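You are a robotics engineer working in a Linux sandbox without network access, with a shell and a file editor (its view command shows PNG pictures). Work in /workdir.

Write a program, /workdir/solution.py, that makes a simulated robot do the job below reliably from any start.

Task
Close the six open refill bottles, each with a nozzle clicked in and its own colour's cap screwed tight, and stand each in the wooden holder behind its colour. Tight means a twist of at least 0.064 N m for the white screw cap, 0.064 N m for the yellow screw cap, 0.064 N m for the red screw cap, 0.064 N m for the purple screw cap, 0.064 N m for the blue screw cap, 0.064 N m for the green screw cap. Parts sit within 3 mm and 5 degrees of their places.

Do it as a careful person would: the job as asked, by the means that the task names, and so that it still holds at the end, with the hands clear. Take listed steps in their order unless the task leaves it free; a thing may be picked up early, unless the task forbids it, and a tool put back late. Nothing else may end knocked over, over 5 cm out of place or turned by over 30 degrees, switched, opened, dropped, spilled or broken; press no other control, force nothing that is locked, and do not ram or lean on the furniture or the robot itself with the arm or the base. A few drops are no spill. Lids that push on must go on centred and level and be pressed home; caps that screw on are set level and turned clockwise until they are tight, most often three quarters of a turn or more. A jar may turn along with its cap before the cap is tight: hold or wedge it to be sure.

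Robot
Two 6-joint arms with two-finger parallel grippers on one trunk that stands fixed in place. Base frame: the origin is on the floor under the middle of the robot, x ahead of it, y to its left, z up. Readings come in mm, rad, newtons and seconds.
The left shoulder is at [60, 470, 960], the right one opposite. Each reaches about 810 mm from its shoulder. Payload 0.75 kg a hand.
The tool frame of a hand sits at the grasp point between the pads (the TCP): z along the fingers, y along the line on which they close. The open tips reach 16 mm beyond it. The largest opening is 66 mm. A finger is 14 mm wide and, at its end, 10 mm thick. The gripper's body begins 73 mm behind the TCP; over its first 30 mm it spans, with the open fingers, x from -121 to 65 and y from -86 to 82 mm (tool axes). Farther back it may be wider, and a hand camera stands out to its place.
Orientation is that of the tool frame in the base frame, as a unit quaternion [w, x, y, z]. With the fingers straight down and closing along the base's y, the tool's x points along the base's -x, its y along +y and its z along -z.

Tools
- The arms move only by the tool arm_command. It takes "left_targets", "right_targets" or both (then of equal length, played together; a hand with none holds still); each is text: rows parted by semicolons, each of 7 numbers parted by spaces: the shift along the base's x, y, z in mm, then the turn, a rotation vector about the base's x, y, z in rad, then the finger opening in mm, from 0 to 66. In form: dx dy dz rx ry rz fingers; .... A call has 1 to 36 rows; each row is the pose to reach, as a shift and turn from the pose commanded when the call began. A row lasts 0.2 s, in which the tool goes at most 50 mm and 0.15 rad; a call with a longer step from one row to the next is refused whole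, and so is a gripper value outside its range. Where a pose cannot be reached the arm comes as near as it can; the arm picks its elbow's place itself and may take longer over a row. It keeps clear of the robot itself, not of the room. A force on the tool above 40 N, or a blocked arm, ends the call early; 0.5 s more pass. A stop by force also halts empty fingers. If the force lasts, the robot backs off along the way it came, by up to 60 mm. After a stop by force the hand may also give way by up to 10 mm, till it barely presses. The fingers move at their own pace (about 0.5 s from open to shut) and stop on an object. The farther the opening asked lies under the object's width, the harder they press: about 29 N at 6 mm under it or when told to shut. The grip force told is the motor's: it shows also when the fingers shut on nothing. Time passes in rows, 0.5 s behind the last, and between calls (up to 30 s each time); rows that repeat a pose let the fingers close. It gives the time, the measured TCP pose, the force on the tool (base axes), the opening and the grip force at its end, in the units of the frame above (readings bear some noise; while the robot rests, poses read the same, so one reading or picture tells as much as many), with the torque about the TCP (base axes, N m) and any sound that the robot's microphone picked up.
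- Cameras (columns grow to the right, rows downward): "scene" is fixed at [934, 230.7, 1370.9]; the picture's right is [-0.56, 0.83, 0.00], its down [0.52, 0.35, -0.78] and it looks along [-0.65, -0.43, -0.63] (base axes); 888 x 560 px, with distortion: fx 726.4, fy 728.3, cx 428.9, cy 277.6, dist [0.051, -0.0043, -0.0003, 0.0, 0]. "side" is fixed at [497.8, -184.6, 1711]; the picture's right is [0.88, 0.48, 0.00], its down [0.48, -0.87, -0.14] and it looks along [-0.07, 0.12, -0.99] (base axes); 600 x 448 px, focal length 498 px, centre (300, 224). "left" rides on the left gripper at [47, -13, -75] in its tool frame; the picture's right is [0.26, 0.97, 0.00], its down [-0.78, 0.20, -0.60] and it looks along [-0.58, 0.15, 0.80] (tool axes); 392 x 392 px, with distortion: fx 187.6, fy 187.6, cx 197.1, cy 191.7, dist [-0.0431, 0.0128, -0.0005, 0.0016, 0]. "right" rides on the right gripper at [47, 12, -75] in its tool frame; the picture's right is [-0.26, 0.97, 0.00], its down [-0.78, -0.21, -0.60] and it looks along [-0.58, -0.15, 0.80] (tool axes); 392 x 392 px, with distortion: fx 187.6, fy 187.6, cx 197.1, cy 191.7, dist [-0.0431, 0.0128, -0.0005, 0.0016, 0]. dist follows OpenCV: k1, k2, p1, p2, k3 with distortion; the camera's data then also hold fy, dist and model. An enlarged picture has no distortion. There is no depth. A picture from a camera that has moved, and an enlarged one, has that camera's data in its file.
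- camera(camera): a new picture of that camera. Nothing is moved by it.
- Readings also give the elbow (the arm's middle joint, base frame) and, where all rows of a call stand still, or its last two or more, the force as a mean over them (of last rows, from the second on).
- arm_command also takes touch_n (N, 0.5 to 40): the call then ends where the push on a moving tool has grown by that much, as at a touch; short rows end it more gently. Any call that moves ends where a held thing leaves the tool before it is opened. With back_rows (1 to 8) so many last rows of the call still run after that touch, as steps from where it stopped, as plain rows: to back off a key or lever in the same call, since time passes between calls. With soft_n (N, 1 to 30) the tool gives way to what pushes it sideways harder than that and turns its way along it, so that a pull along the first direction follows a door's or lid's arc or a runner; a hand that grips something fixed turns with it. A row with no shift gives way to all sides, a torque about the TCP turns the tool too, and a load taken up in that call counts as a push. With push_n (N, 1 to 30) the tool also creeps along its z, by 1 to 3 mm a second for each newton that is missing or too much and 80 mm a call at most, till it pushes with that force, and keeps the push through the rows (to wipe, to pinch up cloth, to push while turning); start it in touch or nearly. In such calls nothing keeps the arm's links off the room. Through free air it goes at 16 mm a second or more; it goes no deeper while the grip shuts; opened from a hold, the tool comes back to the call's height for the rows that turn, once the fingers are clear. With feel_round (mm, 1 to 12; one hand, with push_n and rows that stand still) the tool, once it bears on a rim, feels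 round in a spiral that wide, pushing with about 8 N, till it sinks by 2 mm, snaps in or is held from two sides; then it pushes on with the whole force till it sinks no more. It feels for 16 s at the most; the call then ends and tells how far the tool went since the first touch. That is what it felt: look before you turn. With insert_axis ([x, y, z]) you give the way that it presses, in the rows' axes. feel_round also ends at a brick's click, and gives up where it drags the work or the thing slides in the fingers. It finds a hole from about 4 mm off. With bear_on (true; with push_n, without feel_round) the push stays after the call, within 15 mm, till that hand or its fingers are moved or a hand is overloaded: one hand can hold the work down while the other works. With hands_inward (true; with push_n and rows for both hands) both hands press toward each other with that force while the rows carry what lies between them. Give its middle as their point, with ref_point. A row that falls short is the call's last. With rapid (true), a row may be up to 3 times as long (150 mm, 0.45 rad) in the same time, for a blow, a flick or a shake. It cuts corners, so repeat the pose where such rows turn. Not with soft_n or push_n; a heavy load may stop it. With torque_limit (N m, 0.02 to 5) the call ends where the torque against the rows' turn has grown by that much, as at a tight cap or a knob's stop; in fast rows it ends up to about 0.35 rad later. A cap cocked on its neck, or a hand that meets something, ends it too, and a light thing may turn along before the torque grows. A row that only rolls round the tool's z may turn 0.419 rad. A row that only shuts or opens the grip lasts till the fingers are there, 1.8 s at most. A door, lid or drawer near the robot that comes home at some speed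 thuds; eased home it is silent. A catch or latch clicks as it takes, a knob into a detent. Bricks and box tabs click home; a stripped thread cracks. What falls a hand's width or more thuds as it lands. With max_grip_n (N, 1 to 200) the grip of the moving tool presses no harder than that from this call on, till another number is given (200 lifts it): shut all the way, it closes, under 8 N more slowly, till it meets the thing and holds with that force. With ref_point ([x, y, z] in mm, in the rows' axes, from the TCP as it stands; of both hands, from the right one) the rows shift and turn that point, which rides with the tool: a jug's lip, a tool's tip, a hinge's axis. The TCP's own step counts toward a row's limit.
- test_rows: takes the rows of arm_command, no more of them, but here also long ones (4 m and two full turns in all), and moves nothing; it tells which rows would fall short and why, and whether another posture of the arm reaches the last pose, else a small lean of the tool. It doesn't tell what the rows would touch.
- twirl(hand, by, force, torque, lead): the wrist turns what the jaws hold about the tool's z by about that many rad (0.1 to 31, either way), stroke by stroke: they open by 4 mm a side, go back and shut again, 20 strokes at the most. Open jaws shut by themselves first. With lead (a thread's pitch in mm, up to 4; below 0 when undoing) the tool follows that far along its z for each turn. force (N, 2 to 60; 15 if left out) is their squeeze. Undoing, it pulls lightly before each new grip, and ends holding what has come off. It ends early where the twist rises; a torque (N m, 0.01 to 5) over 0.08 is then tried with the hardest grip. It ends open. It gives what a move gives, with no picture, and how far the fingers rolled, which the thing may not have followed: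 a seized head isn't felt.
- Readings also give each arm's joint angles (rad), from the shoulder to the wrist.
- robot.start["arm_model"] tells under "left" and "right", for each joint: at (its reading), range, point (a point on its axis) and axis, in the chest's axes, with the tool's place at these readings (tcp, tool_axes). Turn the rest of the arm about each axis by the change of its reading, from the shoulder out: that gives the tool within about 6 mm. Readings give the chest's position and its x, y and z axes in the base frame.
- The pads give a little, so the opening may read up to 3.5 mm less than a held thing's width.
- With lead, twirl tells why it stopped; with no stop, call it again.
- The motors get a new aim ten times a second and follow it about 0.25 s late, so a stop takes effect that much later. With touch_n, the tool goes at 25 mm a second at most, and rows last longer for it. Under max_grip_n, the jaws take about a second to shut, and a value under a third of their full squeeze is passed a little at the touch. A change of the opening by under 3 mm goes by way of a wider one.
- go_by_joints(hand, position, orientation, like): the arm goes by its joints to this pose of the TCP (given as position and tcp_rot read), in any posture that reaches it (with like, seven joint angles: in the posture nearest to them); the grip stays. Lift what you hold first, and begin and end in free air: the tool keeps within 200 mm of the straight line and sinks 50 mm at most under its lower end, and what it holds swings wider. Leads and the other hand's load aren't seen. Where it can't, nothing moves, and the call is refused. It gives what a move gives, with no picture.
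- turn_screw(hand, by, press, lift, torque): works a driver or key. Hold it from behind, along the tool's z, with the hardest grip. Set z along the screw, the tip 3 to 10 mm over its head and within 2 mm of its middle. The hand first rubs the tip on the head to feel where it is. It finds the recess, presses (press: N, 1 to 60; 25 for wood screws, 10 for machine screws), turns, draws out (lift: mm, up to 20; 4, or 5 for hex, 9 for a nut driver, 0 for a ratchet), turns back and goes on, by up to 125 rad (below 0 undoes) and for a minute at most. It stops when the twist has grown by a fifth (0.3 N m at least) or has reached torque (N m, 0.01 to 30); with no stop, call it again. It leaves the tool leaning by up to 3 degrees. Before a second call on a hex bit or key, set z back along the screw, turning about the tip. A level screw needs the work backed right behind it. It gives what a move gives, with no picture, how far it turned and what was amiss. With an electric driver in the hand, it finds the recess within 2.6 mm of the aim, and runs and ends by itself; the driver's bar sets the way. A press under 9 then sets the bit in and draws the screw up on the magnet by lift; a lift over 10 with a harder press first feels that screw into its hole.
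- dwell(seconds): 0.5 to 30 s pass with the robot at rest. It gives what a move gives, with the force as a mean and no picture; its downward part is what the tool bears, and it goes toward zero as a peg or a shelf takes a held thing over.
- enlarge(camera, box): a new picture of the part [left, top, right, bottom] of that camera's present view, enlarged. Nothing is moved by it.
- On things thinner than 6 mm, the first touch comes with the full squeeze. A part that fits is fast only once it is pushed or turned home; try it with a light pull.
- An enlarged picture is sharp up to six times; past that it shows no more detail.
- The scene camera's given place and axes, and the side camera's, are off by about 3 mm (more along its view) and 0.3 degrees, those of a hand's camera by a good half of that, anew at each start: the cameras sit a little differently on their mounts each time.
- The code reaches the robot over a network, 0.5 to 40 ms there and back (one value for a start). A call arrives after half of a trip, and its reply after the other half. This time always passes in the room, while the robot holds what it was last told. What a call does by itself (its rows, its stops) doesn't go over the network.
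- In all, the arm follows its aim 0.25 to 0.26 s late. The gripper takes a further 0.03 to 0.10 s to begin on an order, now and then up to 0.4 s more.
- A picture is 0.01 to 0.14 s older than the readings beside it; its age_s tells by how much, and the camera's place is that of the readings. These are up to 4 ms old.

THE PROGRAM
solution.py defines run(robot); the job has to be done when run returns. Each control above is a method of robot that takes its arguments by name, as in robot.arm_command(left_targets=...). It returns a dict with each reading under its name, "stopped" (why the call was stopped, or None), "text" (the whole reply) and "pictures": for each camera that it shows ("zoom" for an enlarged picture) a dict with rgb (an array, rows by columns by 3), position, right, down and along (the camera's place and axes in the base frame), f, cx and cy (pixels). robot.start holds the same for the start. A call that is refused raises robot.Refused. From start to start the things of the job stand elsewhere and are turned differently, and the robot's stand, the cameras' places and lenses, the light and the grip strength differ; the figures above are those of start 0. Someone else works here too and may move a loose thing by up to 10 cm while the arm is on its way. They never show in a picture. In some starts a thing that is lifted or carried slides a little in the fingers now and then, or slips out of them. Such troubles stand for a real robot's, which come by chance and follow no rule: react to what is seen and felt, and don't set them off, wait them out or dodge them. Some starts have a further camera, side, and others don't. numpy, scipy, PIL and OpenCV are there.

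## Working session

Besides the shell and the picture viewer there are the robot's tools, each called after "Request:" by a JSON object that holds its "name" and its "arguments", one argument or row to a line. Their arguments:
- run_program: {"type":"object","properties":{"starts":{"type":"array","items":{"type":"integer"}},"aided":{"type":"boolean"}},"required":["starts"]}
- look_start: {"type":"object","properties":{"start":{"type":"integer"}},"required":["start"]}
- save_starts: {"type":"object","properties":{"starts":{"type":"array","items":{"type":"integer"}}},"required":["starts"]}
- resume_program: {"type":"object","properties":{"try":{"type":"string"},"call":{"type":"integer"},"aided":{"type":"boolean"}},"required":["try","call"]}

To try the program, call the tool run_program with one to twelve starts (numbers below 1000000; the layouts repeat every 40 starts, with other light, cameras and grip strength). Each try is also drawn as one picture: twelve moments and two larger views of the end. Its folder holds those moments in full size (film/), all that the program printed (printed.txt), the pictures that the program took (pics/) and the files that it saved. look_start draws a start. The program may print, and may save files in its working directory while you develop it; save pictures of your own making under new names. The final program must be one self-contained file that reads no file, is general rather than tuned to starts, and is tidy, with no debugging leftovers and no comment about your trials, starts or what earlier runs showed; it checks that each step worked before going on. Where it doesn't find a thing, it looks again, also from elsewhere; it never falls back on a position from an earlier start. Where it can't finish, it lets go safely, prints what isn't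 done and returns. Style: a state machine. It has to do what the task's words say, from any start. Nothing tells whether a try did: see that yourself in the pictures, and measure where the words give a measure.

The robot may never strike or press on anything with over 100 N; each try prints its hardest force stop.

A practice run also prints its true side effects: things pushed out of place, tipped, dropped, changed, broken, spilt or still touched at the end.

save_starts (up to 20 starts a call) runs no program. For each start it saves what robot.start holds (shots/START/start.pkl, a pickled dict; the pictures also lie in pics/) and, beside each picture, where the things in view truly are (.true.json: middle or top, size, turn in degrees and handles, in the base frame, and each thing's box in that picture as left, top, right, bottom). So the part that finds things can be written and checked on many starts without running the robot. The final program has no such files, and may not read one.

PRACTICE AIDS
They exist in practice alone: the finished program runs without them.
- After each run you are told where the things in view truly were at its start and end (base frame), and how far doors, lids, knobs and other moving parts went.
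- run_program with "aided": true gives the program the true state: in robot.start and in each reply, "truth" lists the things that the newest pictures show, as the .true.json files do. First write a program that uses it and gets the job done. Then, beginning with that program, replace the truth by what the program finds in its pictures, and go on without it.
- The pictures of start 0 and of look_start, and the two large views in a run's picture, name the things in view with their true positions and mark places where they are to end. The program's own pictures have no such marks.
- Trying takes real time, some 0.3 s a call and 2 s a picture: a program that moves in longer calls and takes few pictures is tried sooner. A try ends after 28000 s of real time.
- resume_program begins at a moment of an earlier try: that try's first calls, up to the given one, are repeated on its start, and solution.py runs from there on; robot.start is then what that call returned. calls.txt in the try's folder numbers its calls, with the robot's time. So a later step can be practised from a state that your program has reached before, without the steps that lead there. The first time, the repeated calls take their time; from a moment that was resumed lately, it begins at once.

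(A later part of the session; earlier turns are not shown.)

```bash
cd /workdir; cat src/p8_hands.py
```

```text
# ---------------------------------------------------------------------------
# Handling: the moves of which the job is made, and the looks that guide them.
# ---------------------------------------------------------------------------

PARKING = np.array([230.0, 0.0, 50.0])
CREEP = spread([0.3, 0.05, 0.3], [0.002, 0.005, 0.002])
MOST_DABS = 20
CLICK_FORCES = (5, 8, 11, 14, 17, 20, 23)
STARTING_FORCE, TIGHTENING_FORCE = 14.0, 28.0
SCREW_STEP = 0.53
TIGHT_TWIST = 0.09


class Hands:
    def __init__(self, world, planner):
        self.world, self.planner = world, planner

    def lowest(self, arm, pose):
        """The height of the lowest point of a hand and its load, at a tool pose."""
        heights = [place(pose, points)[:, 2].min() for points in hand_corners(arm.opening)]
        for thing in self.world.riders(arm):
            centres, radii = thing.shape.balls()
            heights.append((place(compose(pose, thing.local()), centres)[:, 2] - radii).min())
        return min(heights)

    def above(self, arm, pose):
        return shifted(pose, Z * max(0, self.planner.level() - self.lowest(arm, pose)))

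    def guard(self, arm, done):
        """Make sure that a move ran to its end, and that the load is still there."""
        reason = arm.stopped or "it fell short"
        for thing in self.world.riders(arm):
            if not done:
                arm.grip(0)
            if arm.width < 1.5:
                self.forget(thing)
                arm.grip(thing.grip.opening)
                raise Trouble(f"the {thing} slipped out of the fingers")
        if not done:
            raise Trouble(f"the {arm.side} arm was stopped: {reason}")

    def forget(self, thing):
        """A thing has left the hand, and may be anywhere below it."""
        thing.hand_over(None, np.zeros(6))
        thing.placed = thing.seen = False

    def swung_up(self, arm, joints):
        """These joint readings, with the shoulder raised till hand and load are clear of everything."""
        joints, level = joints.copy(), self.planner.level()
        while self.lowest(arm, arm.pose(joints)) < level - 3 and joints[1] > JOINT_LOW[1]:
            joints[1] -= 0.01
        return joints

    def rise(self, arm):
        """Go straight up; at the end of its reach, the arm swings up instead."""
        pose = self.above(arm, arm.pose())
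        if pose[0][2] > arm.pose()[0][2] + 4:
            try:
                path = arm.line(pose)
            except Trouble:
                path = [self.swung_up(arm, arm.joints)]
            self.guard(arm, arm.follow(path))

    def cross(self, arm, pose, opening=None):
        """Go over everything to above a pose, the straight way and without tipping the load."""
        self.rise(arm)
        start, end = arm.pose(), self.above(arm, pose)
        way, path = arm.solve(end) - arm.joints, []
        if np.isnan(way).any():
            raise Trouble(f"the {arm.side} arm cannot reach that far")
        for part in np.linspace(0, 1, int(max(abs(way).max() / 0.24, norm(end[0] - start[0]) / 36)) + 2)[1:]:
            joints = arm.joints + way * part
            axes = arm.pose(joints)[1]
            for thing in self.world.riders(arm):
                axis = thing.local()[1][:, 2]
                axes = swing(axes @ axis, unit((start[1] * (1 - part) + end[1] * part) @ axis)) @ axes
            straight = arm.solve(self.above(arm, (start[0] + (end[0] - start[0]) * part, axes)))
            path.append(self.swung_up(arm, straight if abs(straight - joints).max() < 0.7 else joints))
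        self.guard(arm, arm.follow(path, opening))

    def park(self, arm):
        if norm(arm.pose()[0] - SHOULDER[arm.side] - PARKING) > 60 and not self.world.riders(arm):
            self.cross(arm, (SHOULDER[arm.side] + PARKING, DOWN))

    def travel(self, arm, pose, opening=None):
        for other in self.world.arms.values():
            if other is not arm:
                self.park(other)
        self.cross(arm, pose, opening)

    def outlook(self, arm, point, swivel):
        """Bring a hand's camera to look down on a point of the bench; tells whether it can."""
        way = (point - SHOULDER[arm.side]) * [1, 1, 0]
        axes = turn(Z * (np.arctan2(way[1], way[0]) + swivel)) @ DOWN
        way += axes[:, 0] * 120
        spot = SHOULDER[arm.side] + unit(way) * np.clip(norm(way), 240, 480)
        for bottle in self.world.riders(arm, "bottle"):
            axes = swing(axes @ bottle.local()[1][:, 2], Z) @ axes
        pose = np.r_[np.clip(spot[:2], [240, -470], [560, 470]), TABLE + 220], axes
        if np.isnan(arm.solve(pose, 0.1)).any():
            return False
        self.travel(arm, pose)
        return True

    def overlook(self, arm, things):
        """Before going down, check that nothing round the things has been moved."""
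        world, missing = self.world, self.world.missing()
        world.study(world.picture(arm.side))
        world.study_closely(["scene"], things, 110)
        if any(thing.misses for thing in world.placed() if thing not in missing):
            world.study(world.picture(arm.side, things[0].middle(), 110))
        for thing in world.missing():
            if thing not in missing:
                raise Trouble(f"the {thing} is no longer where it was")

    def peer(self, arm, things, others=()):
        """A close look, that has to show the things."""
        radius = 18 + min(max(thing.shape.extent for thing in things), 45)
        shown = self.world.study_closely([arm.side, *others], things, radius)
        if not shown.issuperset(things):
            for thing in things:
                thing.loosen(thing.play() * (thing not in shown))
            shown |= self.world.study_closely([arm.side, *self.world.fixed], things, radius + 15)
        for thing in things:
            if thing not in shown and (thing.held() or not self.peep(arm, thing)):
                thing.miss()
                raise Trouble(f"the {thing} does not show where it should be")

    def peep(self, arm, thing):
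        """Step aside for a look at a thing that the hand may hide; if it shows, come back and tell so."""
        back = shifted(arm.pose(), Z * 25)
        self.rise(arm)
        top = arm.pose()
        for way in (-X, Y, -Y):
            aside = shifted(top, unit(top[1] @ way * [1, 1, 0]) * 35)
            if thing.seen and np.isfinite(arm.solve(aside, 0.05)).all():
                self.guard(arm, arm.glide(aside))
                if thing in self.world.study_closely([arm.side, *self.world.fixed], [thing], 70):
                    self.guard(arm, arm.glide(top))
                    self.home_in(arm, back, 2.0)
                    return True
        return False

    def home_in(self, arm, pose, tolerance):
        self.guard(arm, arm.settle(pose, tolerance))

    def take(self, thing, station):
        """Come down on a thing and shut the fingers on it; one that lies is taken from low down, and gently."""
        arm, grip, hover = station.arm, station.grip, 3.0 * thing.lies()

        def frame():
            return thing.pose() if thing.lies() else (thing.pose()[0], np.eye(3))

        def aim(height):
            return shifted(compose(frame(), offset), Z * height)

        offset = compose(invert(frame()), station.pose)
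        self.travel(arm, station.pose, grip.opening)
        self.overlook(arm, [thing])
        self.guard(arm, arm.glide(aim(24)))
        self.peer(arm, [thing])
        self.home_in(arm, aim(hover), 2.0)
        self.peer(arm, [thing])
        self.home_in(arm, aim(hover), 0.9)
        if not arm.near(aim(hover), 3.0):
            raise Trouble(f"the fingers do not get down beside the {thing}")
        before = thing.pose()
        if thing.lies():
            for _ in range(3):
                if arm.pose()[0][2] > aim(-0.5)[0][2] and arm.force[2] < TOUCH:
                    self.guard(arm, arm.glide(aim(-2), pace=4.0))
            arm.grip(0, max_grip_n=6)
        arm.grip(0, **{"max_grip_n": 200} if thing.lies() else {})
        if not 0.6 * grip.width < arm.width < grip.width + 4:
            arm.grip(grip.opening)
            thing.loosen(thing.play())
            raise Trouble(f"the fingers did not close properly on the {thing}")
        point, axes = compose(invert(arm.pose()), before)
        thing.shape, thing.shaky, thing.grip = thing.whole(), thing.lies(), grip
        thing.restart((point * [1, 0, 1], swing(axes[:, 2], unit(axes[:, 2] * [1, 0, 1])) @ axes),
                      spread([0.9, 0.3, 0.9], 0.012), arm)
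        for other in self.world.riders(None, "nozzle") * (thing.kind == "nozzle"):
            other.loosen(0.4 * other.play())

    def draw_out(self, thing):
        """Ease a held thing out of what it stands in, so that this stays behind."""
        arm = thing.parent
        self.unload(arm, thing, thing.pose()[0])
        self.guard(arm, arm.glide(shifted(arm.pose(), Z * 11), pace=3.0))

    def aim(self, thing, goal, height, tool=None):
        """The tool's pose that has a held thing this high over its goal, turned like a given pose or its own."""
        if goal.laid:
            return shifted(goal.laid, Z * height)
        (point, held), (_, axes) = thing.local(), tool or thing.parent.pose()
        upright = swing(axes @ held[:, 2], Z) @ axes
        return goal.origin() - upright @ point + Z * height, upright

    def height(self, thing, goal):
        return thing.parent.pose()[0][2] - self.aim(thing, goal, 0)[0][2]

    def put(self, thing, goal):
        """Carry a held thing to its goal, set it in or down, and let go."""
        arm, fitting = thing.parent, goal.fitting
        if norm(thing.pose()[0] - goal.origin()) > fitting.marks[-1] + 1.5 or not goal.carrier:
            self.bring(arm, thing, goal)
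            self.lower(arm, thing, goal)
        elif fitting is IN_MOUTH:
            self.click(arm, thing, goal)
        if not goal.carrier and self.sink(arm, thing, goal, -4.0, 0):
            self.planner.rule_out(goal.origin())
            raise Blocked(f"there is no bench under the {thing}")
        self.unload(arm, thing, goal.origin())
        arm.grip(thing.grip.opening)
        self.leave(thing, goal)
        if thing.clicked:
            self.world.plug(goal.carrier)
        self.guard(arm, arm.glide(shifted(arm.pose(), Z * 25)))
        self.peer(arm, [goal.carrier if thing.clicked else thing], ["scene"])

    def put_aside(self, thing):
        """Set a held thing down on the nearest free place, by feel alone."""
        arm = thing.parent
        goals = (Spot(spot) for spot in self.planner.nearest_spots(thing))
        goal = next((goal for goal in goals if np.isfinite(self.planner.put_costs(thing, goal).min())), None)
        if not goal:
            raise Trouble(f"there is no room to set the {thing} down")
        self.travel(arm, self.planner.put_pose(thing, goal))
        self.home_in(arm, self.aim(thing, goal, 30), 3.0)
        self.let_go(thing)

    def let_go(self, thing):
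        """Lower a held thing till it rests on something, and open the fingers."""
        arm, goal = thing.parent, Spot(np.r_[thing.pose()[0][:2], TABLE])
        for mark in np.arange(self.height(thing, goal) - 4, -9, -4):
            if not self.sink(arm, thing, goal, mark, 0):
                break
        self.unload(arm, thing, goal.origin())
        arm.grip(thing.grip.opening)
        self.leave(thing, goal)
        thing.seen = False
        self.rise(arm)

    def bring(self, arm, thing, goal):
        """Bring a held thing to just over its goal."""
        self.rise(arm)
        thing.loosen(CREEP)
        self.world.study_closely([arm.side], [thing], 45)
        for _ in range(3):
            pose = self.aim(thing, goal, 0, goal.laid or self.planner.put_pose(thing, goal))
            self.travel(arm, pose)
            thing.loosen(CREEP)
            self.overlook(arm, [thing, *goal.partners])
            if norm(gap(self.aim(thing, goal, 0, pose), pose) / spread(25, 0.1)) < 1:
                break
        if self.height(thing, goal) > goal.fitting.clear:
            self.home_in(arm, self.aim(thing, goal, goal.fitting.clear), 2.0)
        self.peer(arm, [thing, *goal.partners], self.world.fixed)
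        self.home_in(arm, self.aim(thing, goal, goal.fitting.close), 1.4)

    def sink(self, arm, thing, goal, mark, offset):
        """Aim a held thing a little under a height; the soft joints keep it from pressing hard on a rim."""
        self.guard(arm, arm.glide(shifted(self.aim(thing, goal, mark - 3.5), offset), pace=4.0))
        return self.height(thing, goal) < mark

    def lower(self, arm, thing, goal):
        """Let a held thing down into its goal; while it lands on a rim, lift it and try beside.

        A nozzle that has wedged feels like one on the rim, so it is pressed either way.
        """
        for attempt in range(MOST_DABS):
            offset = turn(Z * 2.4 * attempt) @ X * 0.05 * attempt
            if goal.carrier and attempt % 4 == 0:
                goal.carrier.loosen(0.15 * goal.carrier.play() * (attempt > 0))
                thing.loosen(4 * CREEP * (attempt > 0))
                self.peer(arm, [thing, *goal.partners], ["scene"])
            if goal.carrier:
                self.home_in(arm, shifted(self.aim(thing, goal, goal.fitting.close), offset), 0.9)
            entered = all(self.sink(arm, thing, goal, mark, offset) for mark in goal.fitting.marks)
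            if self.click(arm, thing, goal) if goal.fitting is IN_MOUTH else entered:
                return
            self.guard(arm, arm.glide(self.aim(thing, goal, goal.fitting.close), pace=6.0, pressed=True))
        raise Trouble(f"the {thing} does not go in")

    def bear(self, arm, thing, point, sink, force=None, roll=0.0, gain=0.6):
        """One small step with a held thing: down, back over a point, and to upright."""
        at, axes = thing.pose()
        tilt = np.cross(axes[:, 2], Z) * 0.3
        shift = (point - at) * [gain, gain, 0] - Z * sink + np.cross(tilt, arm.pose()[0] - at)
        self.guard(arm, arm.push(np.r_[shift, tilt], arm.force[2] if force is None else force, roll))

    def click(self, arm, nozzle, goal):
        """Press a nozzle ever harder into its bottle; tells whether it went down."""
        for force in CLICK_FORCES:
            self.bear(arm, nozzle, goal.origin(), 0, force)
            if arm.snapped:
                self.bear(arm, nozzle, goal.origin(), 0, 9)
                nozzle.clicked = self.height(nozzle, goal) < 4
                break
            if self.height(nozzle, goal) < -6:
                break
        self.unload(arm, nozzle, goal.origin())
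        return nozzle.clicked or self.height(nozzle, goal) < 3

    def unload(self, arm, thing, point):
        """Take the push off a held thing, so that the hand stays put when it lets go."""
        for _ in range(3):
            if arm.force[2] > 4:
                self.bear(arm, thing, point, 0, force=0)

    def leave(self, thing, goal):
        """Note where a thing is that has just been let go."""
        (point, axes), carrier = thing.pose(), goal.carrier
        if goal.laid:
            pose = shifted(thing.shape.lying(np.arctan2(axes[1, 2], axes[0, 2])), thing.middle() * [1, 1, 0])
            thing.turn_up(pose, spread([4, 4, 1], [0.04, 0.04, 0.15]))
        elif not carrier:
            thing.restart((np.r_[point[:2], TABLE], np.eye(3)), spread([2, 2, 0.1], 0))
        else:
            height = np.clip(place(invert(carrier.pose()), point)[2] - goal.point[2], -6, 6)
            play = 1.5 if goal.fitting is IN_HOLE else 0.3
            thing.restart((goal.point + Z * height, np.eye(3)), spread([play, play, 1.5], [0.025, 0.025, 0]), carrier)
            carrier.loosen(carrier.play() * (0.5 if goal.partners else 0.1))

    def stroke(self, bottle, cap):
        """Turn a cap clockwise by its knob as far as the wrist goes; tells whether it has become tight.

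        Once the cap is nearly down, the fingertips bear on its shoulder so hard that the bench holds the bottle.
        """
        station = self.planner.screw_station(bottle, cap)
        arm, height, twists, force = station.arm, max(CAP_SEAT, cap.local()[0][2]), [], 0
        goal = Socket(bottle, Z * height, ON_NECK)
        self.take(cap, station)
        try:
            while arm.joints[5] + SCREW_STEP < JOINT_HIGH[5] - 0.15 and not tight(twists):
                seated = height < CAP_SEAT + 0.8
                wanted = TIGHTENING_FORCE if seated else STARTING_FORCE
                for _ in range(2 * (wanted > force + 3)):
                    self.bear(arm, cap, goal.origin(), 0, wanted)
                force = wanted
                self.bear(arm, cap, goal.origin(), 0, force, roll=SCREW_STEP)
                height = max(CAP_SEAT, height - PITCH * SCREW_STEP / (2 * np.pi))
                twists += [arm.moment[2]] * bool(seated)
            self.unload(arm, cap, goal.origin())
        finally:
            arm.grip(KNOB.opening)
            cap.restart((Z * height, np.eye(3)), ON_THREAD, bottle)
            bottle.loosen(bottle.play())
        self.guard(arm, arm.glide(shifted(arm.pose(), Z * 20)))
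        self.peer(arm, [cap, bottle], ["scene"])
        return tight(twists) and cap.local()[0][2] < CAP_SEAT + 2.2


def tight(twists):
    return len(twists) >= 5 and np.mean(twists[-5:]) > TIGHT_TWIST
```

```bash
cd /workdir; cat src/p9_job.py
```

```text
# ---------------------------------------------------------------------------
# The job, as a state machine: each state does its part and returns the next.
# ---------------------------------------------------------------------------

PATIENCE = 7
MOST_CARRIES = 6
MOST_STROKES = 7
TILES = corners(np.arange(270, 760, 120), np.arange(-420, 450, 140), (TABLE + 25,))
SWIVELS = (0.0, 0.9, -0.9)
ROUGHLY = spread([20, 20, 0.1], [0, 0, 0.07])
STAGES = {"nozzle": "has no nozzle clicked in", "cap": "has no cap on", "screw": "is not screwed tight",
          "shelve": "is not in the holder"}


class Job:
    """A step is a colour with the stage that its bottle has come to."""

    def __init__(self, robot):
        self.robot, self.world = robot, World(robot)
        self.planner = Planner(self.world)
        self.hands = Hands(self.world, self.planner)
        self.labels = self.votes = 0
        self.holes, self.workplaces = {}, {}
        self.step = self.carry = None
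        self.failures, self.efforts = collections.Counter(), collections.Counter()
        self.blocked, self.lost, self.tightened = set(), set(), set()
        self.inspected = False
        self.state = self.find_holder

    def advance(self):
        try:
            self.state = self.state()
        except (Trouble, self.robot.Refused) as trouble:
            print(f"Trouble: {trouble}.")
            if isinstance(trouble, Blocked):
                self.blocked.add(self.step)
            if self.world.held() or not isinstance(trouble, Blocked):
                self.failures[self.step] += 1
            hopeless = self.failures[self.step] > PATIENCE + 3 or self.failures.total() > 10 * PATIENCE
            self.state = self.give_up if hopeless else self.recover

    def stage(self, colour):
        """What a colour's bottle needs next."""
        bottle = self.world.bottles[colour]
        if colour in self.tightened:
            return None if bottle.seen and bottle.parent is self.world.holder else "shelve"
        if bottle.shape is CLOSED_BOTTLE or self.world.riders(bottle, "cap"):
            return "screw"
        return "cap" if bottle.shape is PLUGGED_BOTTLE else "nozzle"

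    def sought(self):
        return [thing for thing in self.world.missing() if thing not in self.lost]

    def scan(self, view, centre, astray=False):
        """Study a view, and seek what is missing round a point in it; returns what turns up."""
        world = self.world
        world.study(view)
        parts = [thing for thing in self.sought() if thing is not world.holder]
        found = find_parts(world, view, parts, norm(BENCH - centre[:2]) < 150, astray)
        if found:
            world.study(view)
        shown, bare = bareness(world, view)
        self.planner.shown += shown
        self.planner.bare += bare
        if world.holder.seen and not self.holes:
            self.labels += label_samples(world, view)
            self.votes += holder_votes(world, view)
        return found

    def verify(self, thing, eye):
        """Look from a second side at a thing that has turned up; tells whether it is really there."""
        world, arm, looks = self.world, self.nearest_arm(thing.middle()), 0
        for swivel in SWIVELS:
            if self.hands.outlook(arm, thing.middle(), swivel):
                view = world.picture(arm.side, thing.middle(), 80)
                if unit(view.eye - thing.middle()) @ unit(eye - thing.middle()) < 0.96:
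                    looks += 1
                    if find_stance(world, view, thing, eye) and thing in world.study(view):
                        world.study_closely(world.fixed, [thing], 50)
                        return thing.seen
        return not looks

    def nearest_arm(self, point):
        held = self.world.held()
        return held[0].parent if held else self.world.arms[min(SIDES, key=lambda side: norm(point - SHOULDER[side]))]

    def park(self):
        for arm in self.world.arms.values():
            self.hands.park(arm)

    def undertake(self, carry):
        """Settle on a carry, unless the step has had too many."""
        if np.isinf(carry.cost) or self.efforts[self.step] >= MOST_CARRIES + self.failures[self.step]:
            raise Blocked(f"there is no way to carry the {carry.thing} to its place")
        self.efforts[self.step] += 1
        self.carry, self.inspected = carry, False
        return self.take

    def undertake_aside(self, thing):
        """Settle on a carry that stands a thing on the bench near by."""
        spots = self.planner.nearest_spots(thing)
        if not spots:
            raise Blocked(f"there is no room for the {thing}")
        return self.undertake(min((self.planner.route(thing, Spot(spot)) for spot in spots[:12:4]),
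                                  key=lambda carry: carry.cost))

    def check_place(self, bottle):
        """A bottle that does not stand upright on its hole's floor does not count as shelved."""
        hole = self.holes[bottle.colour]
        if bottle.parent is hole.carrier and (norm(bottle.pose()[0] - hole.origin()) > 4 or bottle.lean() > 0.08):
            bottle.hand_over(None, np.zeros(6))
            raise Trouble(f"the {bottle} does not stand properly in the holder")

    # The states ---------------------------------------------------------------

    def find_holder(self):
        world, hands = self.world, self.hands
        self.park()
        views = itertools.chain((world.picture(name) for name in world.fixed),
                                (world.picture(self.nearest_arm(tile).side) for tile in TILES[14:21]
                                 if hands.outlook(self.nearest_arm(tile), tile, 0)))
        for view in views:
            score, pose = find_holder(world, view)
            if score > 0.55:
                world.holder.turn_up(pose, ROUGHLY)
                if world.holder in world.study(view):
                    return self.choose if self.holes else self.survey
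        print("The holder was not found.")
        return self.give_up

    def survey(self):
        """Look over the bench round the holder, and learn the errors of both arms on the way."""
        world, holder = self.world, self.world.holder
        self.labels = self.votes = 0
        front, along = place(holder.pose(), np.array([-70.0, -40.0, 25.0])), holder.pose()[1][:, 1]
        for centre in (front + along * run for run in (0, -170, 170)):
            for name in world.fixed:
                self.scan(world.picture(name, centre, 130), centre)
        for arm, inward in zip(world.arms.values(), (1, -1)):
            for run, swivel in ((60, 0), (150, 1.0), (0, -1.0)):
                centre = front + along * run * inward
                if self.hands.outlook(arm, centre, swivel * inward):
                    world.study(world.picture(arm.side))
                    self.scan(world.picture(arm.side, centre, 130), centre)
        self.efforts["survey"] += 1
        if np.argmax(self.votes) and self.efforts["survey"] < 3:
            holder.turn_up(aliases(holder.pose())[np.argmax(self.votes)], ROUGHLY)
            return self.survey
        holes = {colour: Socket(holder, HOLDER.holes[index] * [1, 1, 0] + Z * HOLDER.floor, IN_HOLE)
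                 for colour, index in label_order(self.labels).items()}
        reach = {colour: min(norm(holes[colour].origin() - point) for point in SHOULDER.values()) for colour in holes}
        self.holes = {colour: holes[colour] for colour in sorted(holes, key=reach.get, reverse=True)}
        self.planner.take_stock()
        return self.choose

    def search(self):
        """Seek what is missing: first where it was last, then ever farther off and from the hands."""
        world, hands = self.world, self.hands
        if world.holder in self.sought():
            return self.find_holder
        first = self.sought()[0]
        kin = [first] if first.witnesses else [thing for thing in world.placed() if thing.kind == first.kind]
        focus = np.r_[np.mean([thing.middle()[:2] for thing in kin or [world.holder]], 0), TABLE + 25]
        tiles = sorted(TILES, key=lambda tile: norm(tile - focus))
        for by_hand, centres in ((False, [focus]), (True, [focus] * 3), (False, tiles), (True, tiles[:21])):
            for centre, swivel in zip(centres, itertools.cycle(SWIVELS)):
                arm = self.nearest_arm(centre)
                for name in [arm.side] if by_hand else world.fixed:
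                    if not by_hand:
                        self.park()
                    elif not hands.outlook(arm, centre, swivel):
                        continue
                    view = world.picture(name, centre, 130)
                    found, eye = self.scan(view, centre, astray=True), view.eye
                    for thing in found:
                        world.study_closely([name], [thing], 50)
                    for thing in found:
                        thing.placed = thing.seen = bool(thing.seen and thing.witnesses and self.verify(thing, eye))
                    if first.seen:
                        self.planner.take_stock()
                        return self.choose
        print(f"The {first} was not found.")
        self.lost.add(first)
        self.hands.forget(first)
        return self.choose

    def choose(self):
        world = self.world
        if self.sought():
            return self.search
        if world.held():
            return self.deliver
        steps = [(colour, self.stage(colour)) for colour in self.holes if world.bottles[colour].seen]
        steps = [step for step in steps if step[1] and self.failures[step] < PATIENCE]
        if steps and self.blocked.issuperset(steps) and self.planner.gap > -FINGER_GAP:
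            return self.dare
        steps = [step for step in steps if step not in self.blocked]
        if not steps:
            return self.finish if self.inspected else self.inspect
        self.step = min(steps, key=lambda step: step[1] != "nozzle")
        return {"nozzle": self.plan_nozzle, "cap": self.plan_cap,
                "screw": self.plan_screwing, "shelve": self.plan_shelving}[self.step[1]]

    def dare(self):
        """Things stand too close for every step that is left, so the fingers may brush past them for once."""
        self.planner.gap -= FINGER_GAP
        self.blocked.clear()
        return self.choose

    def plan_nozzle(self):
        world, planner = self.world, self.planner
        bottle = world.bottles[self.step[0]]
        if bottle.lies():
            return self.undertake_aside(bottle)
        goal = Socket(bottle, Z * NOZZLE_SEAT, IN_MOUTH)
        nozzles = world.riders(bottle) or [thing for thing in world.riders(None, "nozzle") if thing.seen]
        if not nozzles:
            raise Blocked(f"there is no nozzle for the {bottle}")
        best = min((planner.direct(COLLAR, nozzle, goal) for nozzle in nozzles),
                   key=lambda carry: (carry.cost, carry.station.cost))
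        return self.undertake(best if best.cost < 6 * CARRY_COST else planner.route(best.thing, goal))

    def plan_cap(self):
        colour, planner = self.step[0], self.planner
        bottle, cap = self.world.bottles[colour], self.world.caps[colour]
        if not cap.seen:
            raise Blocked(f"the {cap} is missing")
        if np.isinf(planner.pick_table(SKIRT, cap).min()):
            return self.undertake_aside(cap)
        if bottle.lies() or norm(self.workplaces.get(colour, 0) - bottle.pose()[0]) > 8:
            spot = planner.workplace(bottle, self.holes[colour], cap)
            self.workplaces[colour] = bottle.pose()[0] if spot is None else spot
            if spot is not None:
                return self.undertake(planner.route(bottle, Spot(spot)))
        return self.undertake(planner.route(cap, Socket(bottle, Z * CAP_REST, ON_NECK)))

    def plan_screwing(self):
        """A bottle whose cap cannot be turned where it stands is moved; a cap that is loose comes off first."""
        colour, world, planner = self.step[0], self.world, self.planner
        bottle, cap = world.bottles[colour], world.caps[colour]
        if not bottle.lies() and np.isfinite(planner.screw_costs(bottle.pose()[0], [bottle, cap]).min()):
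            return self.screw
        if bottle.shape is not CLOSED_BOTTLE:
            if not bottle.lies() and cap.local()[0][2] > CAP_REST - 1:
                self.workplaces.pop(colour, None)
                return self.undertake_aside(cap)
            world.join(bottle)
        return self.undertake(planner.route(bottle, Spot(planner.workplace(bottle, self.holes[colour]))))

    def plan_shelving(self):
        return self.undertake(self.planner.route(self.world.bottles[self.step[0]], self.holes[self.step[0]]))

    def take(self):
        thing = self.carry.thing
        seated = thing.parent or thing.shape is RACKED_NOZZLE
        self.hands.take(thing, self.carry.station)
        if seated:
            self.hands.draw_out(thing)
        return self.deliver

    def deliver(self):
        thing, goal = self.carry.thing, self.carry.goal
        self.hands.put(thing, goal)
        self.planner.gap = FINGER_GAP
        self.blocked.clear()
        if goal.fitting is IN_MOUTH and thing in self.world.things:
            if thing.local()[0][2] > NOZZLE_SEAT + 2.0:
                raise Trouble(f"the nozzle in the {goal.carrier} has not clicked in")
            self.world.plug(goal.carrier)
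        elif goal.fitting is IN_HOLE:
            self.check_place(thing)
        return self.choose

    def screw(self):
        bottle, cap = self.world.bottles[self.step[0]], self.world.caps[self.step[0]]
        self.efforts[self.step, "strokes"] += 1
        if self.efforts[self.step, "strokes"] > MOST_STROKES + self.failures[self.step]:
            raise Blocked(f"the {cap} does not get tight")
        if bottle.shape is CLOSED_BOTTLE:
            self.world.part(bottle)
        if self.hands.stroke(bottle, cap):
            self.world.join(bottle)
            self.tightened.add(bottle.colour)
        return self.choose

    def recover(self):
        """Get the hands up and clear after a trouble; a load that keeps failing is set down, to be taken anew."""
        for arm in self.world.arms.values():
            self.hands.rise(arm)
        if self.world.held() and (self.step in self.blocked or self.failures[self.step] >= 3):
            return self.put_aside
        return self.choose if self.holes else self.find_holder

    def put_aside(self):
        for thing in self.world.held():
            self.hands.put_aside(thing)
        self.blocked.discard(self.step)
        return self.choose

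    def inspect(self):
        """A last look at the holder, from the fixed cameras and from a hand; what was lost is sought again."""
        world, holder = self.world, self.world.holder
        self.inspected = True
        self.lost.clear()
        self.park()
        for centre in (place(holder.pose(), np.array([0.0, run, 50.0])) for run in (-70, 70)):
            for name in world.fixed:
                world.study(world.picture(name, centre, 110))
        arm = self.nearest_arm(holder.middle())
        if self.hands.outlook(arm, holder.middle(), 0):
            world.study(world.picture(arm.side))
        for bottle in world.riders(holder):
            self.check_place(bottle)
        return self.choose

    def give_up(self):
        """Let go of a load on the bench, or failing that as low as the arm will go."""
        for thing in self.world.held():
            for attempt in (self.hands.put_aside, self.hands.let_go):
                with contextlib.suppress(Trouble, self.robot.Refused):
                    if thing.held():
                        attempt(thing)
        return self.finish

    def finish(self):
        with contextlib.suppress(Trouble, self.robot.Refused):
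            self.park()
        for colour, bottle in self.world.bottles.items():
            if self.stage(colour):
                print(f"Not done: the {bottle} {STAGES[self.stage(colour)]}.")
        return None


def run(robot):
    job = Job(robot)
    while job.state:
        job.advance()
```

```bash
cd /workdir; cat src/p7_plan.py
```

```text
# ---------------------------------------------------------------------------
# Planning. A hand comes down on a thing and leaves it straight upward, and it
# crosses the bench above everything, so only the low poses need to be clear.
# ---------------------------------------------------------------------------

Grip = collections.namedtuple("Grip", "low depth opening width slant")
Station = collections.namedtuple("Station", "arm pose grip cost")
Carry = collections.namedtuple("Carry", "thing station goal cost")
Fitting = collections.namedtuple("Fitting", "clear close marks")

# Heights of a thing over its goal: clear of all there, about to touch, and past each rim that may catch it.
ON_BENCH = Fitting(14.0, 4.0, (2.5,))
IN_MOUTH = Fitting(15.0, 10.5, (6.9,))
ON_NECK = Fitting(38.0, 12.5, (7.0, 2.8))
IN_HOLE = Fitting(30.0, 22.5, (15.0, 2.5))

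# low: height of the fingertips on the thing; depth: how far behind the tips its axis passes;
# slant: the tilt off that axis past which the fingers would close on a wider part.
COLLAR = Grip(11.8, 3.5, 30.0, 10.8, 2.0)
SKIRT, KNOB = Grip(4.0, 9.0, 44.0, 24.5, 2.0), Grip(30.0, 3.0, 34.0, 12.9, 1.55)
THROAT, BELLY = Grip(58.5, 5.0, 34.0, 14.0, 1.55), Grip(27.0, 8.0, 44.0, 26.5, 2.0)
SCREWED_SKIRT = SKIRT._replace(low=CAP_SEAT + SKIRT.low)
GRIPS = {NOZZLE: (COLLAR, COLLAR._replace(opening=19.0)),
         CAP: (SKIRT, KNOB, KNOB._replace(opening=21.0)),
         BOTTLE: (THROAT, BELLY, THROAT._replace(opening=22.0)),
         PLUGGED_BOTTLE: (THROAT, BELLY, THROAT._replace(opening=22.0)),
         CLOSED_BOTTLE: (SCREWED_SKIRT, BELLY, KNOB._replace(low=CAP_SEAT + KNOB.low, opening=21.0))}
TILTS, ROLLS = np.radians(np.arange(-104, 105, 8)), np.radians(np.arange(-21, 22, 7))
TURNS = np.array([turn(Z * angle) for angle in np.linspace(0, 2 * np.pi, 30, endpoint=False)])
SIGHT = Block(np.r_[corners((44, 50), (-14, 14), (-75,)), corners((6, 14), (-4, 4), (-5,))])
HEADROOM = TABLE + 122
CARRY_COST = 2.5
FINGER_GAP = 2.5
SCREW_HEIGHT = KNOB.low + 15


class Blocked(Trouble):
    """There is no way to do a step as things stand."""


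def grasp(grip, tilt):
    """The tool's pose in the frame of a thing that it holds, tilted off the thing's axis."""
    axes = turn(-Y * tilt) @ DOWN
    height = grip.low + grip.depth * np.cos(tilt) + 5.1 * abs(np.sin(tilt)) + 8 * np.clip(abs(tilt) - 1.3, 0, 0.25)
    return Z * height - axes @ [3.4, 0, 15 - grip.depth], axes


def round_about(origin, tool):
    """All the ways to have a tool pose that is given in the frame of an upright thing."""
    return compose((origin, TURNS), tool)


def lying_grasp(grip, pose, tilt, roll=0.0):
    """The tool's pose that grasps a lying thing from above; NaN where the bench is in the way."""
    along = pose[1][:, 2]
    across = turn(along * roll) @ unit(np.cross(Z, along)) * (1 if tilt > 0 else -1)
    tool = compose((pose[0], np.c_[np.cross(across, along), across, along]), grasp(grip, tilt))
    sunk = TABLE + 0.7 - place(tool, hand_corners(grip.opening)[0])[:, 2].min()
    return shifted(tool, Z * (max(sunk, 0) if sunk < 2 and 0.6 < abs(tilt) < grip.slant else np.nan))


def stacked(poses):
    return tuple(np.array(column) for column in zip(*poses))


def standing_grasps(grip, origin):
    """Tool poses, by tilt and turn, that hold a thing standing here."""
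    return stacked([round_about(origin + (0 if abs(tilt) < 1.3 else np.nan), grasp(grip, tilt)) for tilt in TILTS])


def laying_grasps(grip, shape, spot):
    """Tool poses, by tilt and heading, that hold a thing lying here."""
    return stacked([round_about(spot * [1, 1, 0], lying_grasp(grip, shape.lying(0), tilt)) for tilt in TILTS])


def pick_grasps(grip, thing):
    if not thing.lies():
        return standing_grasps(grip, thing.pose()[0])
    return stacked([stacked([lying_grasp(grip, thing.pose(), tilt, roll) for roll in ROLLS]) for tilt in TILTS])


def hand_corners(opening):
    """The corners of the finger blades, and those of the rest of the hand."""
    parts = [place(at, block.points) for block, at in hand_parts(opening)]
    return np.concatenate(parts[0:4:2]), np.concatenate([parts[1], *parts[3:], LENS.points])


def clearances(parts, poses, centres, radii):
    """For each of many tool poses, the least distance from parts of the hand to some balls."""
    local = (centres - poses[0][:, None]) @ poses[1]
    return np.min([(block.distance((local - at[0]) @ at[1]) - radii).min(1, initial=99) for block, at in parts], 0)


def excess(value):
    return np.maximum(value, 0) ** 2


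class Planner:
    def __init__(self, world):
        self.world = world
        self.shown, self.bare = np.zeros((2, *BENCH.shape[:2]))
        self.marks = np.zeros((0, 2))
        self.gap = FINGER_GAP

    def take_stock(self):
        """Note the tray and the stretch of the bench that the job's things mark out; among the parts it is bare."""
        world = self.world
        things = [thing for thing in world.placed() if not thing.parent]
        racked = [thing.pose()[0][:2] for thing in things if thing.shape is RACKED_NOZZLE]
        if len(racked) > 2:
            middle, size, angle = cv2.minAreaRect(np.float32(racked))
            runs = [np.linspace(-side / 2 - 10, side / 2 + 10, int(side / 7) + 4) for side in size]
            tray = place((np.r_[middle, TABLE + 9], turn(Z * np.radians(angle))), corners(*runs, (0,)))
            if norm(tray[:, None] - world.tray).min(1, initial=np.inf).max() > 8:
                world.tray = tray
        parts = [thing.middle()[:2] for thing in things if thing.kind in ("bottle", "cap")]
        if len(parts) > 2 and not len(self.marks):
            self.bare[beyond(parts) < 18] = np.inf
        marks = np.concatenate([place(thing.pose(), thing.shape.balls()[0]) for thing in things] + [world.tray])
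        self.marks = cv2.convexHull(np.float32(np.r_[self.marks, marks[:, :2]]))[:, 0]

    def rule_out(self, spot):
        self.bare[norm(BENCH - spot[:2]) < 50] = -np.inf

    def balls(self, ignore=()):
        """Centres and radii of the balls that fill everything at rest, but for some things."""
        centres, radii = [self.world.tray], [np.full(len(self.world.tray), 4.0)]
        for thing in self.world.placed():
            if thing not in (*self.world.held(), *ignore):
                more_centres, more_radii = thing.shape.balls()
                centres, radii = centres + [place(thing.pose(), more_centres)], radii + [more_radii]
        return np.concatenate(centres), np.concatenate(radii)

    def level(self):
        """The height above which a hand and its load are clear of everything."""
        centres, radii = self.balls()
        return max((centres[:, 2] + radii).max(initial=0), BASE.points[:, 2].max()) + 16

    def costs(self, arm, poses, opening, balls, foot):
        """How awkward each of many tool poses is, with a load whose foot is this high; infinite if impossible."""
        tips, body = (poses[0][..., None, :] + points @ poses[1].swapaxes(-1, -2) for points in hand_corners(opening))
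        joints, halfway, raised = (arm.solve(shifted(poses, Z * (HEADROOM - foot) * part), margin)
                                   for part, margin in ((0, 0.12), (0.5, 0.08), (1, 0.08)))
        able = (abs(joints - halfway) + abs(raised - halfway) < 1.5).all(-1) & (body[..., 2].min(-1) > TABLE + 8)
        costs = np.full(able.shape, np.inf)
        if not able.any():
            return costs
        joints, raised, tips, body, *poses = (array[able] for array in (joints, raised, tips, body, *poses))
        centres, radii = balls
        near = norm(centres - poses[0].mean(0)) < 200
        centres, radii, whole = centres[near], radii[near], (np.zeros(3), np.eye(3))
        room = np.min([clearances(hand_parts(opening) + [(LENS, whole)], poses, centres, radii),
                       body[..., 2].min(1) - TABLE - 4, BASE.distance(np.hstack([tips, body])).min(1) - 15], 0)
        overhang = np.where(body[..., 2] < TABLE + 200, body[..., 0], 0).max(1) - self.marks[:, 0].max()
        pads = poses[0].mean(0) - Z * 12
        ray = pads + np.outer(np.arange(25, 250, 12), unit(self.world.lenses["scene"].eye - pads))
        hidden = (0.6 * ramp(clearances([(SIGHT, whole)], poses, centres, radii), 4, -2)
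                  + 0.5 * ramp(clearances(hand_parts(opening), poses, ray, 0), 12, 0))
        tilt = np.arccos(np.clip(-poses[1][:, 2, 2], -1, 1))
        strain = (3 * excess(1 - joints[:, 2]) + 3 * excess(0.7 - joints[:, 4]) + 30 * excess(0.62 - raised[:, 2])
                  + 500 * excess(JOINT_LOW + 0.18 - joints).sum(1) + 500 * excess(joints - JOINT_HIGH + 0.18).sum(1)
                  + 0.2 * joints[:, 3] ** 2 + 0.02 * joints[:, 5] ** 2)
        cost = 2 * tilt ** 2 + strain + hidden + excess(12 - room) / 20 + excess(overhang - 55) / 2000
        costs[able] = np.where(room > self.gap, cost, np.inf)
        return costs

    def table(self, poses, grip, ignore, foot=TABLE):
        """The costs of grasps, by arm, tilt and turn."""
        balls = self.balls(ignore)
        return np.array([self.costs(arm, poses, grip.opening, balls, foot) for arm in self.world.arms.values()])

    def pick_table(self, grip, thing):
        partners = [thing.parent] if thing.parent in self.world.bottles.values() else []
        foot = TABLE if thing.lies() else thing.pose()[0][2]
        return self.table(pick_grasps(grip, thing), grip, [thing, *partners], foot)

    def put_table(self, grip, origin, ignore):
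        return self.table(standing_grasps(grip, origin), grip, ignore, origin[2])

    def screw_costs(self, origin, ignore):
        """For each arm, how awkward it is to turn a cap right round on a bottle that stands here."""
        poses, costs = round_about(origin, (Z * (CAP_SEAT + SCREW_HEIGHT), DOWN)), []
        for arm in self.world.arms.values():
            able = np.isfinite(arm.solve(poses, 0.3)).all(1)
            ways = self.costs(arm, poses, KNOB.opening, self.balls(ignore), origin[2] + CAP_SEAT)[able]
            costs.append(0.7 * ways.min() + 0.3 * ways.max() if able.sum() > 23 else np.inf)
        return np.array(costs)

    def screw_station(self, bottle, cap):
        """The tool's pose at the start of a stroke, with the wrist turned back as far as it goes."""
        costs = self.screw_costs(bottle.pose()[0], [bottle, cap])
        if np.isinf(costs.min()):
            raise Blocked(f"the cap on the {bottle} cannot be turned where it stands")
        arm = self.world.arms[SIDES[costs.argmin()]]
        poses = round_about(cap.pose()[0], (Z * SCREW_HEIGHT, DOWN))
        best = np.nanargmin(arm.solve(poses, 0.3)[:, 5])
        return Station(arm, (poses[0][best], poses[1][best]), KNOB, costs.min())

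    def put_costs(self, thing, goal):
        """The costs of the tool poses, by turn, that have a held thing upright at a goal."""
        poses = round_about(goal.origin(), invert(thing.local()))
        return self.costs(thing.parent, poses, thing.grip.opening, self.balls(goal.partners), goal.origin()[2])

    def put_pose(self, thing, goal):
        costs = self.put_costs(thing, goal)
        if np.isinf(costs.min()):
            raise Blocked(f"the {thing} cannot be set down there the way it is held")
        return compose((goal.origin(), TURNS[costs.argmin()]), invert(thing.local()))

    def spots(self, ignore, room=28.0):
        """Places on the bare bench with room round them."""
        outside, bare = beyond(self.marks), np.uint8((self.bare > 0) & (self.bare >= 0.7 * self.shown))
        patches = cv2.connectedComponents(cv2.erode(bare, np.ones((3, 3))), connectivity=4)[1]
        joined = np.isin(patches, patches[(outside < -5) & (patches > 0)])
        free = (joined & (cv2.blur(np.float32(bare), (29, 29)) > 0.96) & (outside < 110)
                & (BENCH[..., 0] > self.marks[:, 0].min() + 15) & (BENCH[..., 0] < self.marks[:, 0].max() - 20))
        spots = BENCH[5::11, 5::11][free[5::11, 5::11]]
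        centres, radii = self.balls(ignore)
        spots = spots[(norm(spots[:, None] - centres[:, :2]) - radii).min(1) > room]
        spots = spots[np.min([norm(spots - point[:2]) for point in SHOULDER.values()], 0) < 690]
        spots = spots[np.argsort(abs(spots[:, 1]) + 0.5 * spots[:, 0])]
        chosen = []
        for spot in spots:
            if all(norm(spot - other) > 28 for other in chosen):
                chosen.append(spot)
        return [np.r_[spot, TABLE] for spot in chosen[:45]]

    def nearest_spots(self, thing):
        return sorted(self.spots([thing]), key=lambda spot: norm(spot - thing.middle()))

    def carry(self, grip, thing, picks, puts, goal, later=0.0):
        """The cheapest way to take a thing up so that the same grasp can set it down."""
        total = picks + puts.min(2, keepdims=True)
        side, *way = np.unravel_index(total.argmin(), total.shape)
        pose = tuple(part[tuple(way)] for part in pick_grasps(grip, thing))
        station = Station(self.world.arms[SIDES[side]], pose, grip, picks[(side, *way)])
        return Carry(thing, station, goal, total.min() + CARRY_COST + later)

    def direct(self, grip, thing, goal):
        puts = self.put_table(grip, goal.origin(), [thing, *goal.partners])
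        return self.carry(grip, thing, self.pick_table(grip, thing), puts, goal)

    def route(self, thing, goal):
        """The first carry on the cheapest way to a goal, with the first of a thing's grips that has one."""
        for grip in GRIPS[thing.whole()]:
            best = min(self.ways(grip, thing, goal), key=lambda way: way.cost)
            if np.isfinite(best.cost):
                break
        return best

    def ways(self, grip, thing, goal):
        """The carry straight to a goal and, if that is awkward, those to a halt on the bench."""
        picks = self.pick_table(grip, thing)
        puts = self.put_table(grip, goal.origin(), [thing, *goal.partners])
        ways = [self.carry(grip, thing, picks, puts, goal)]
        if ways[0].cost > 4 * CARRY_COST and np.isfinite(picks.min() + puts.min()):
            for spot in self.spots([thing]):
                halts = self.put_table(grip, spot, [thing])
                ways.append(self.carry(grip, thing, picks, halts, Spot(spot), link(halts, puts) + CARRY_COST))
            if thing.lies() and np.isinf(min(way.cost for way in ways)):
                ways += self.layings(grip, thing, picks, puts)
        return ways

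    def layings(self, grip, thing, picks, puts):
        """Carries that lay a lying thing down again so that it can be stood up from there."""
        ways = []
        for spot in self.spots([thing], room=thing.shape.extent + 12)[:20]:
            poses = laying_grasps(grip, thing.whole(), spot)
            halts = self.table(poses, grip, [thing])
            onward = (halts + puts.min(2, keepdims=True)).min((0, 1))
            onward = np.minimum(onward, 4 * CARRY_COST + halts[:, 19:22].min((0, 1)))
            total = picks.min(2, keepdims=True) + halts + onward
            _, tilt, heading = best = np.unravel_index(total.argmin(), total.shape)
            only = np.full(halts.shape, np.inf)
            only[best] = halts[best]
            bed = Spot(spot, laid=(poses[0][tilt, heading], poses[1][tilt, heading]))
            ways.append(self.carry(grip, thing, picks, only, bed, onward[heading] + 2 * CARRY_COST))
        return ways

    def workplace(self, bottle, hole, cap=None):
        """The spot to screw a bottle's cap on at; None if it is best left where it stands."""
        picks, cap_picks = self.pick_table(GRIPS[bottle.shape][0], bottle), cap and self.pick_table(SKIRT, cap)
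        shelves = self.put_table(SCREWED_SKIRT, hole.origin(), [bottle, cap])
        spots = [bottle.pose()[0]] * (not bottle.lies()) + self.spots([bottle])
        tables, ways = [self.put_table(SCREWED_SKIRT, spot, [bottle]) for spot in spots], []
        for index, (spot, here) in enumerate(zip(spots, tables)):
            halts = [table for other, table in zip(spots, tables) if norm(other - spot) > 42]
            stays = index == 0 and not bottle.lies()
            cost = self.screw_costs(spot, [bottle]).min() + min(journey(here, shelves, halts), 12 * CARRY_COST)
            cost += journey(cap_picks, here, halts) if cap else 0
            cost += 0 if stays else min(journey(picks, here, halts), 9 * CARRY_COST) + CARRY_COST
            ways.append((cost, None if stays else spot))
        cost, spot = min(ways, key=lambda way: way[0], default=(np.inf, None))
        if np.isinf(cost):
            raise Blocked(f"there is no place to screw the cap on the {bottle}")
        return spot


def link(picks, puts):
    """The cost of one carry between two tables of grasps."""
    return (picks.min(2) + puts.min(2)).min() + CARRY_COST


def journey(picks, puts, halts):
    """The cost of the cheapest way between two tables of grasps, with one halt at the most."""
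    return min([link(picks, puts)] + [link(picks, halt) + link(halt, puts) + CARRY_COST for halt in halts])


class Spot:
    """A goal on the bench. A thing that is to lie there has its tool pose given."""
    carrier, partners, fitting = None, (), ON_BENCH

    def __init__(self, point, laid=None):
        self.point, self.laid = point, laid

    def origin(self):
        return self.point


class Socket:
    """A goal on another thing: a bottle's mouth or neck, or a hole of the holder."""
    laid = None

    def __init__(self, carrier, point, fitting):
        self.carrier, self.point, self.fitting = carrier, point, fitting
        self.partners = (carrier,) if carrier.kind == "bottle" else ()

    def origin(self):
        return place(self.carrier.pose(), self.point)
```

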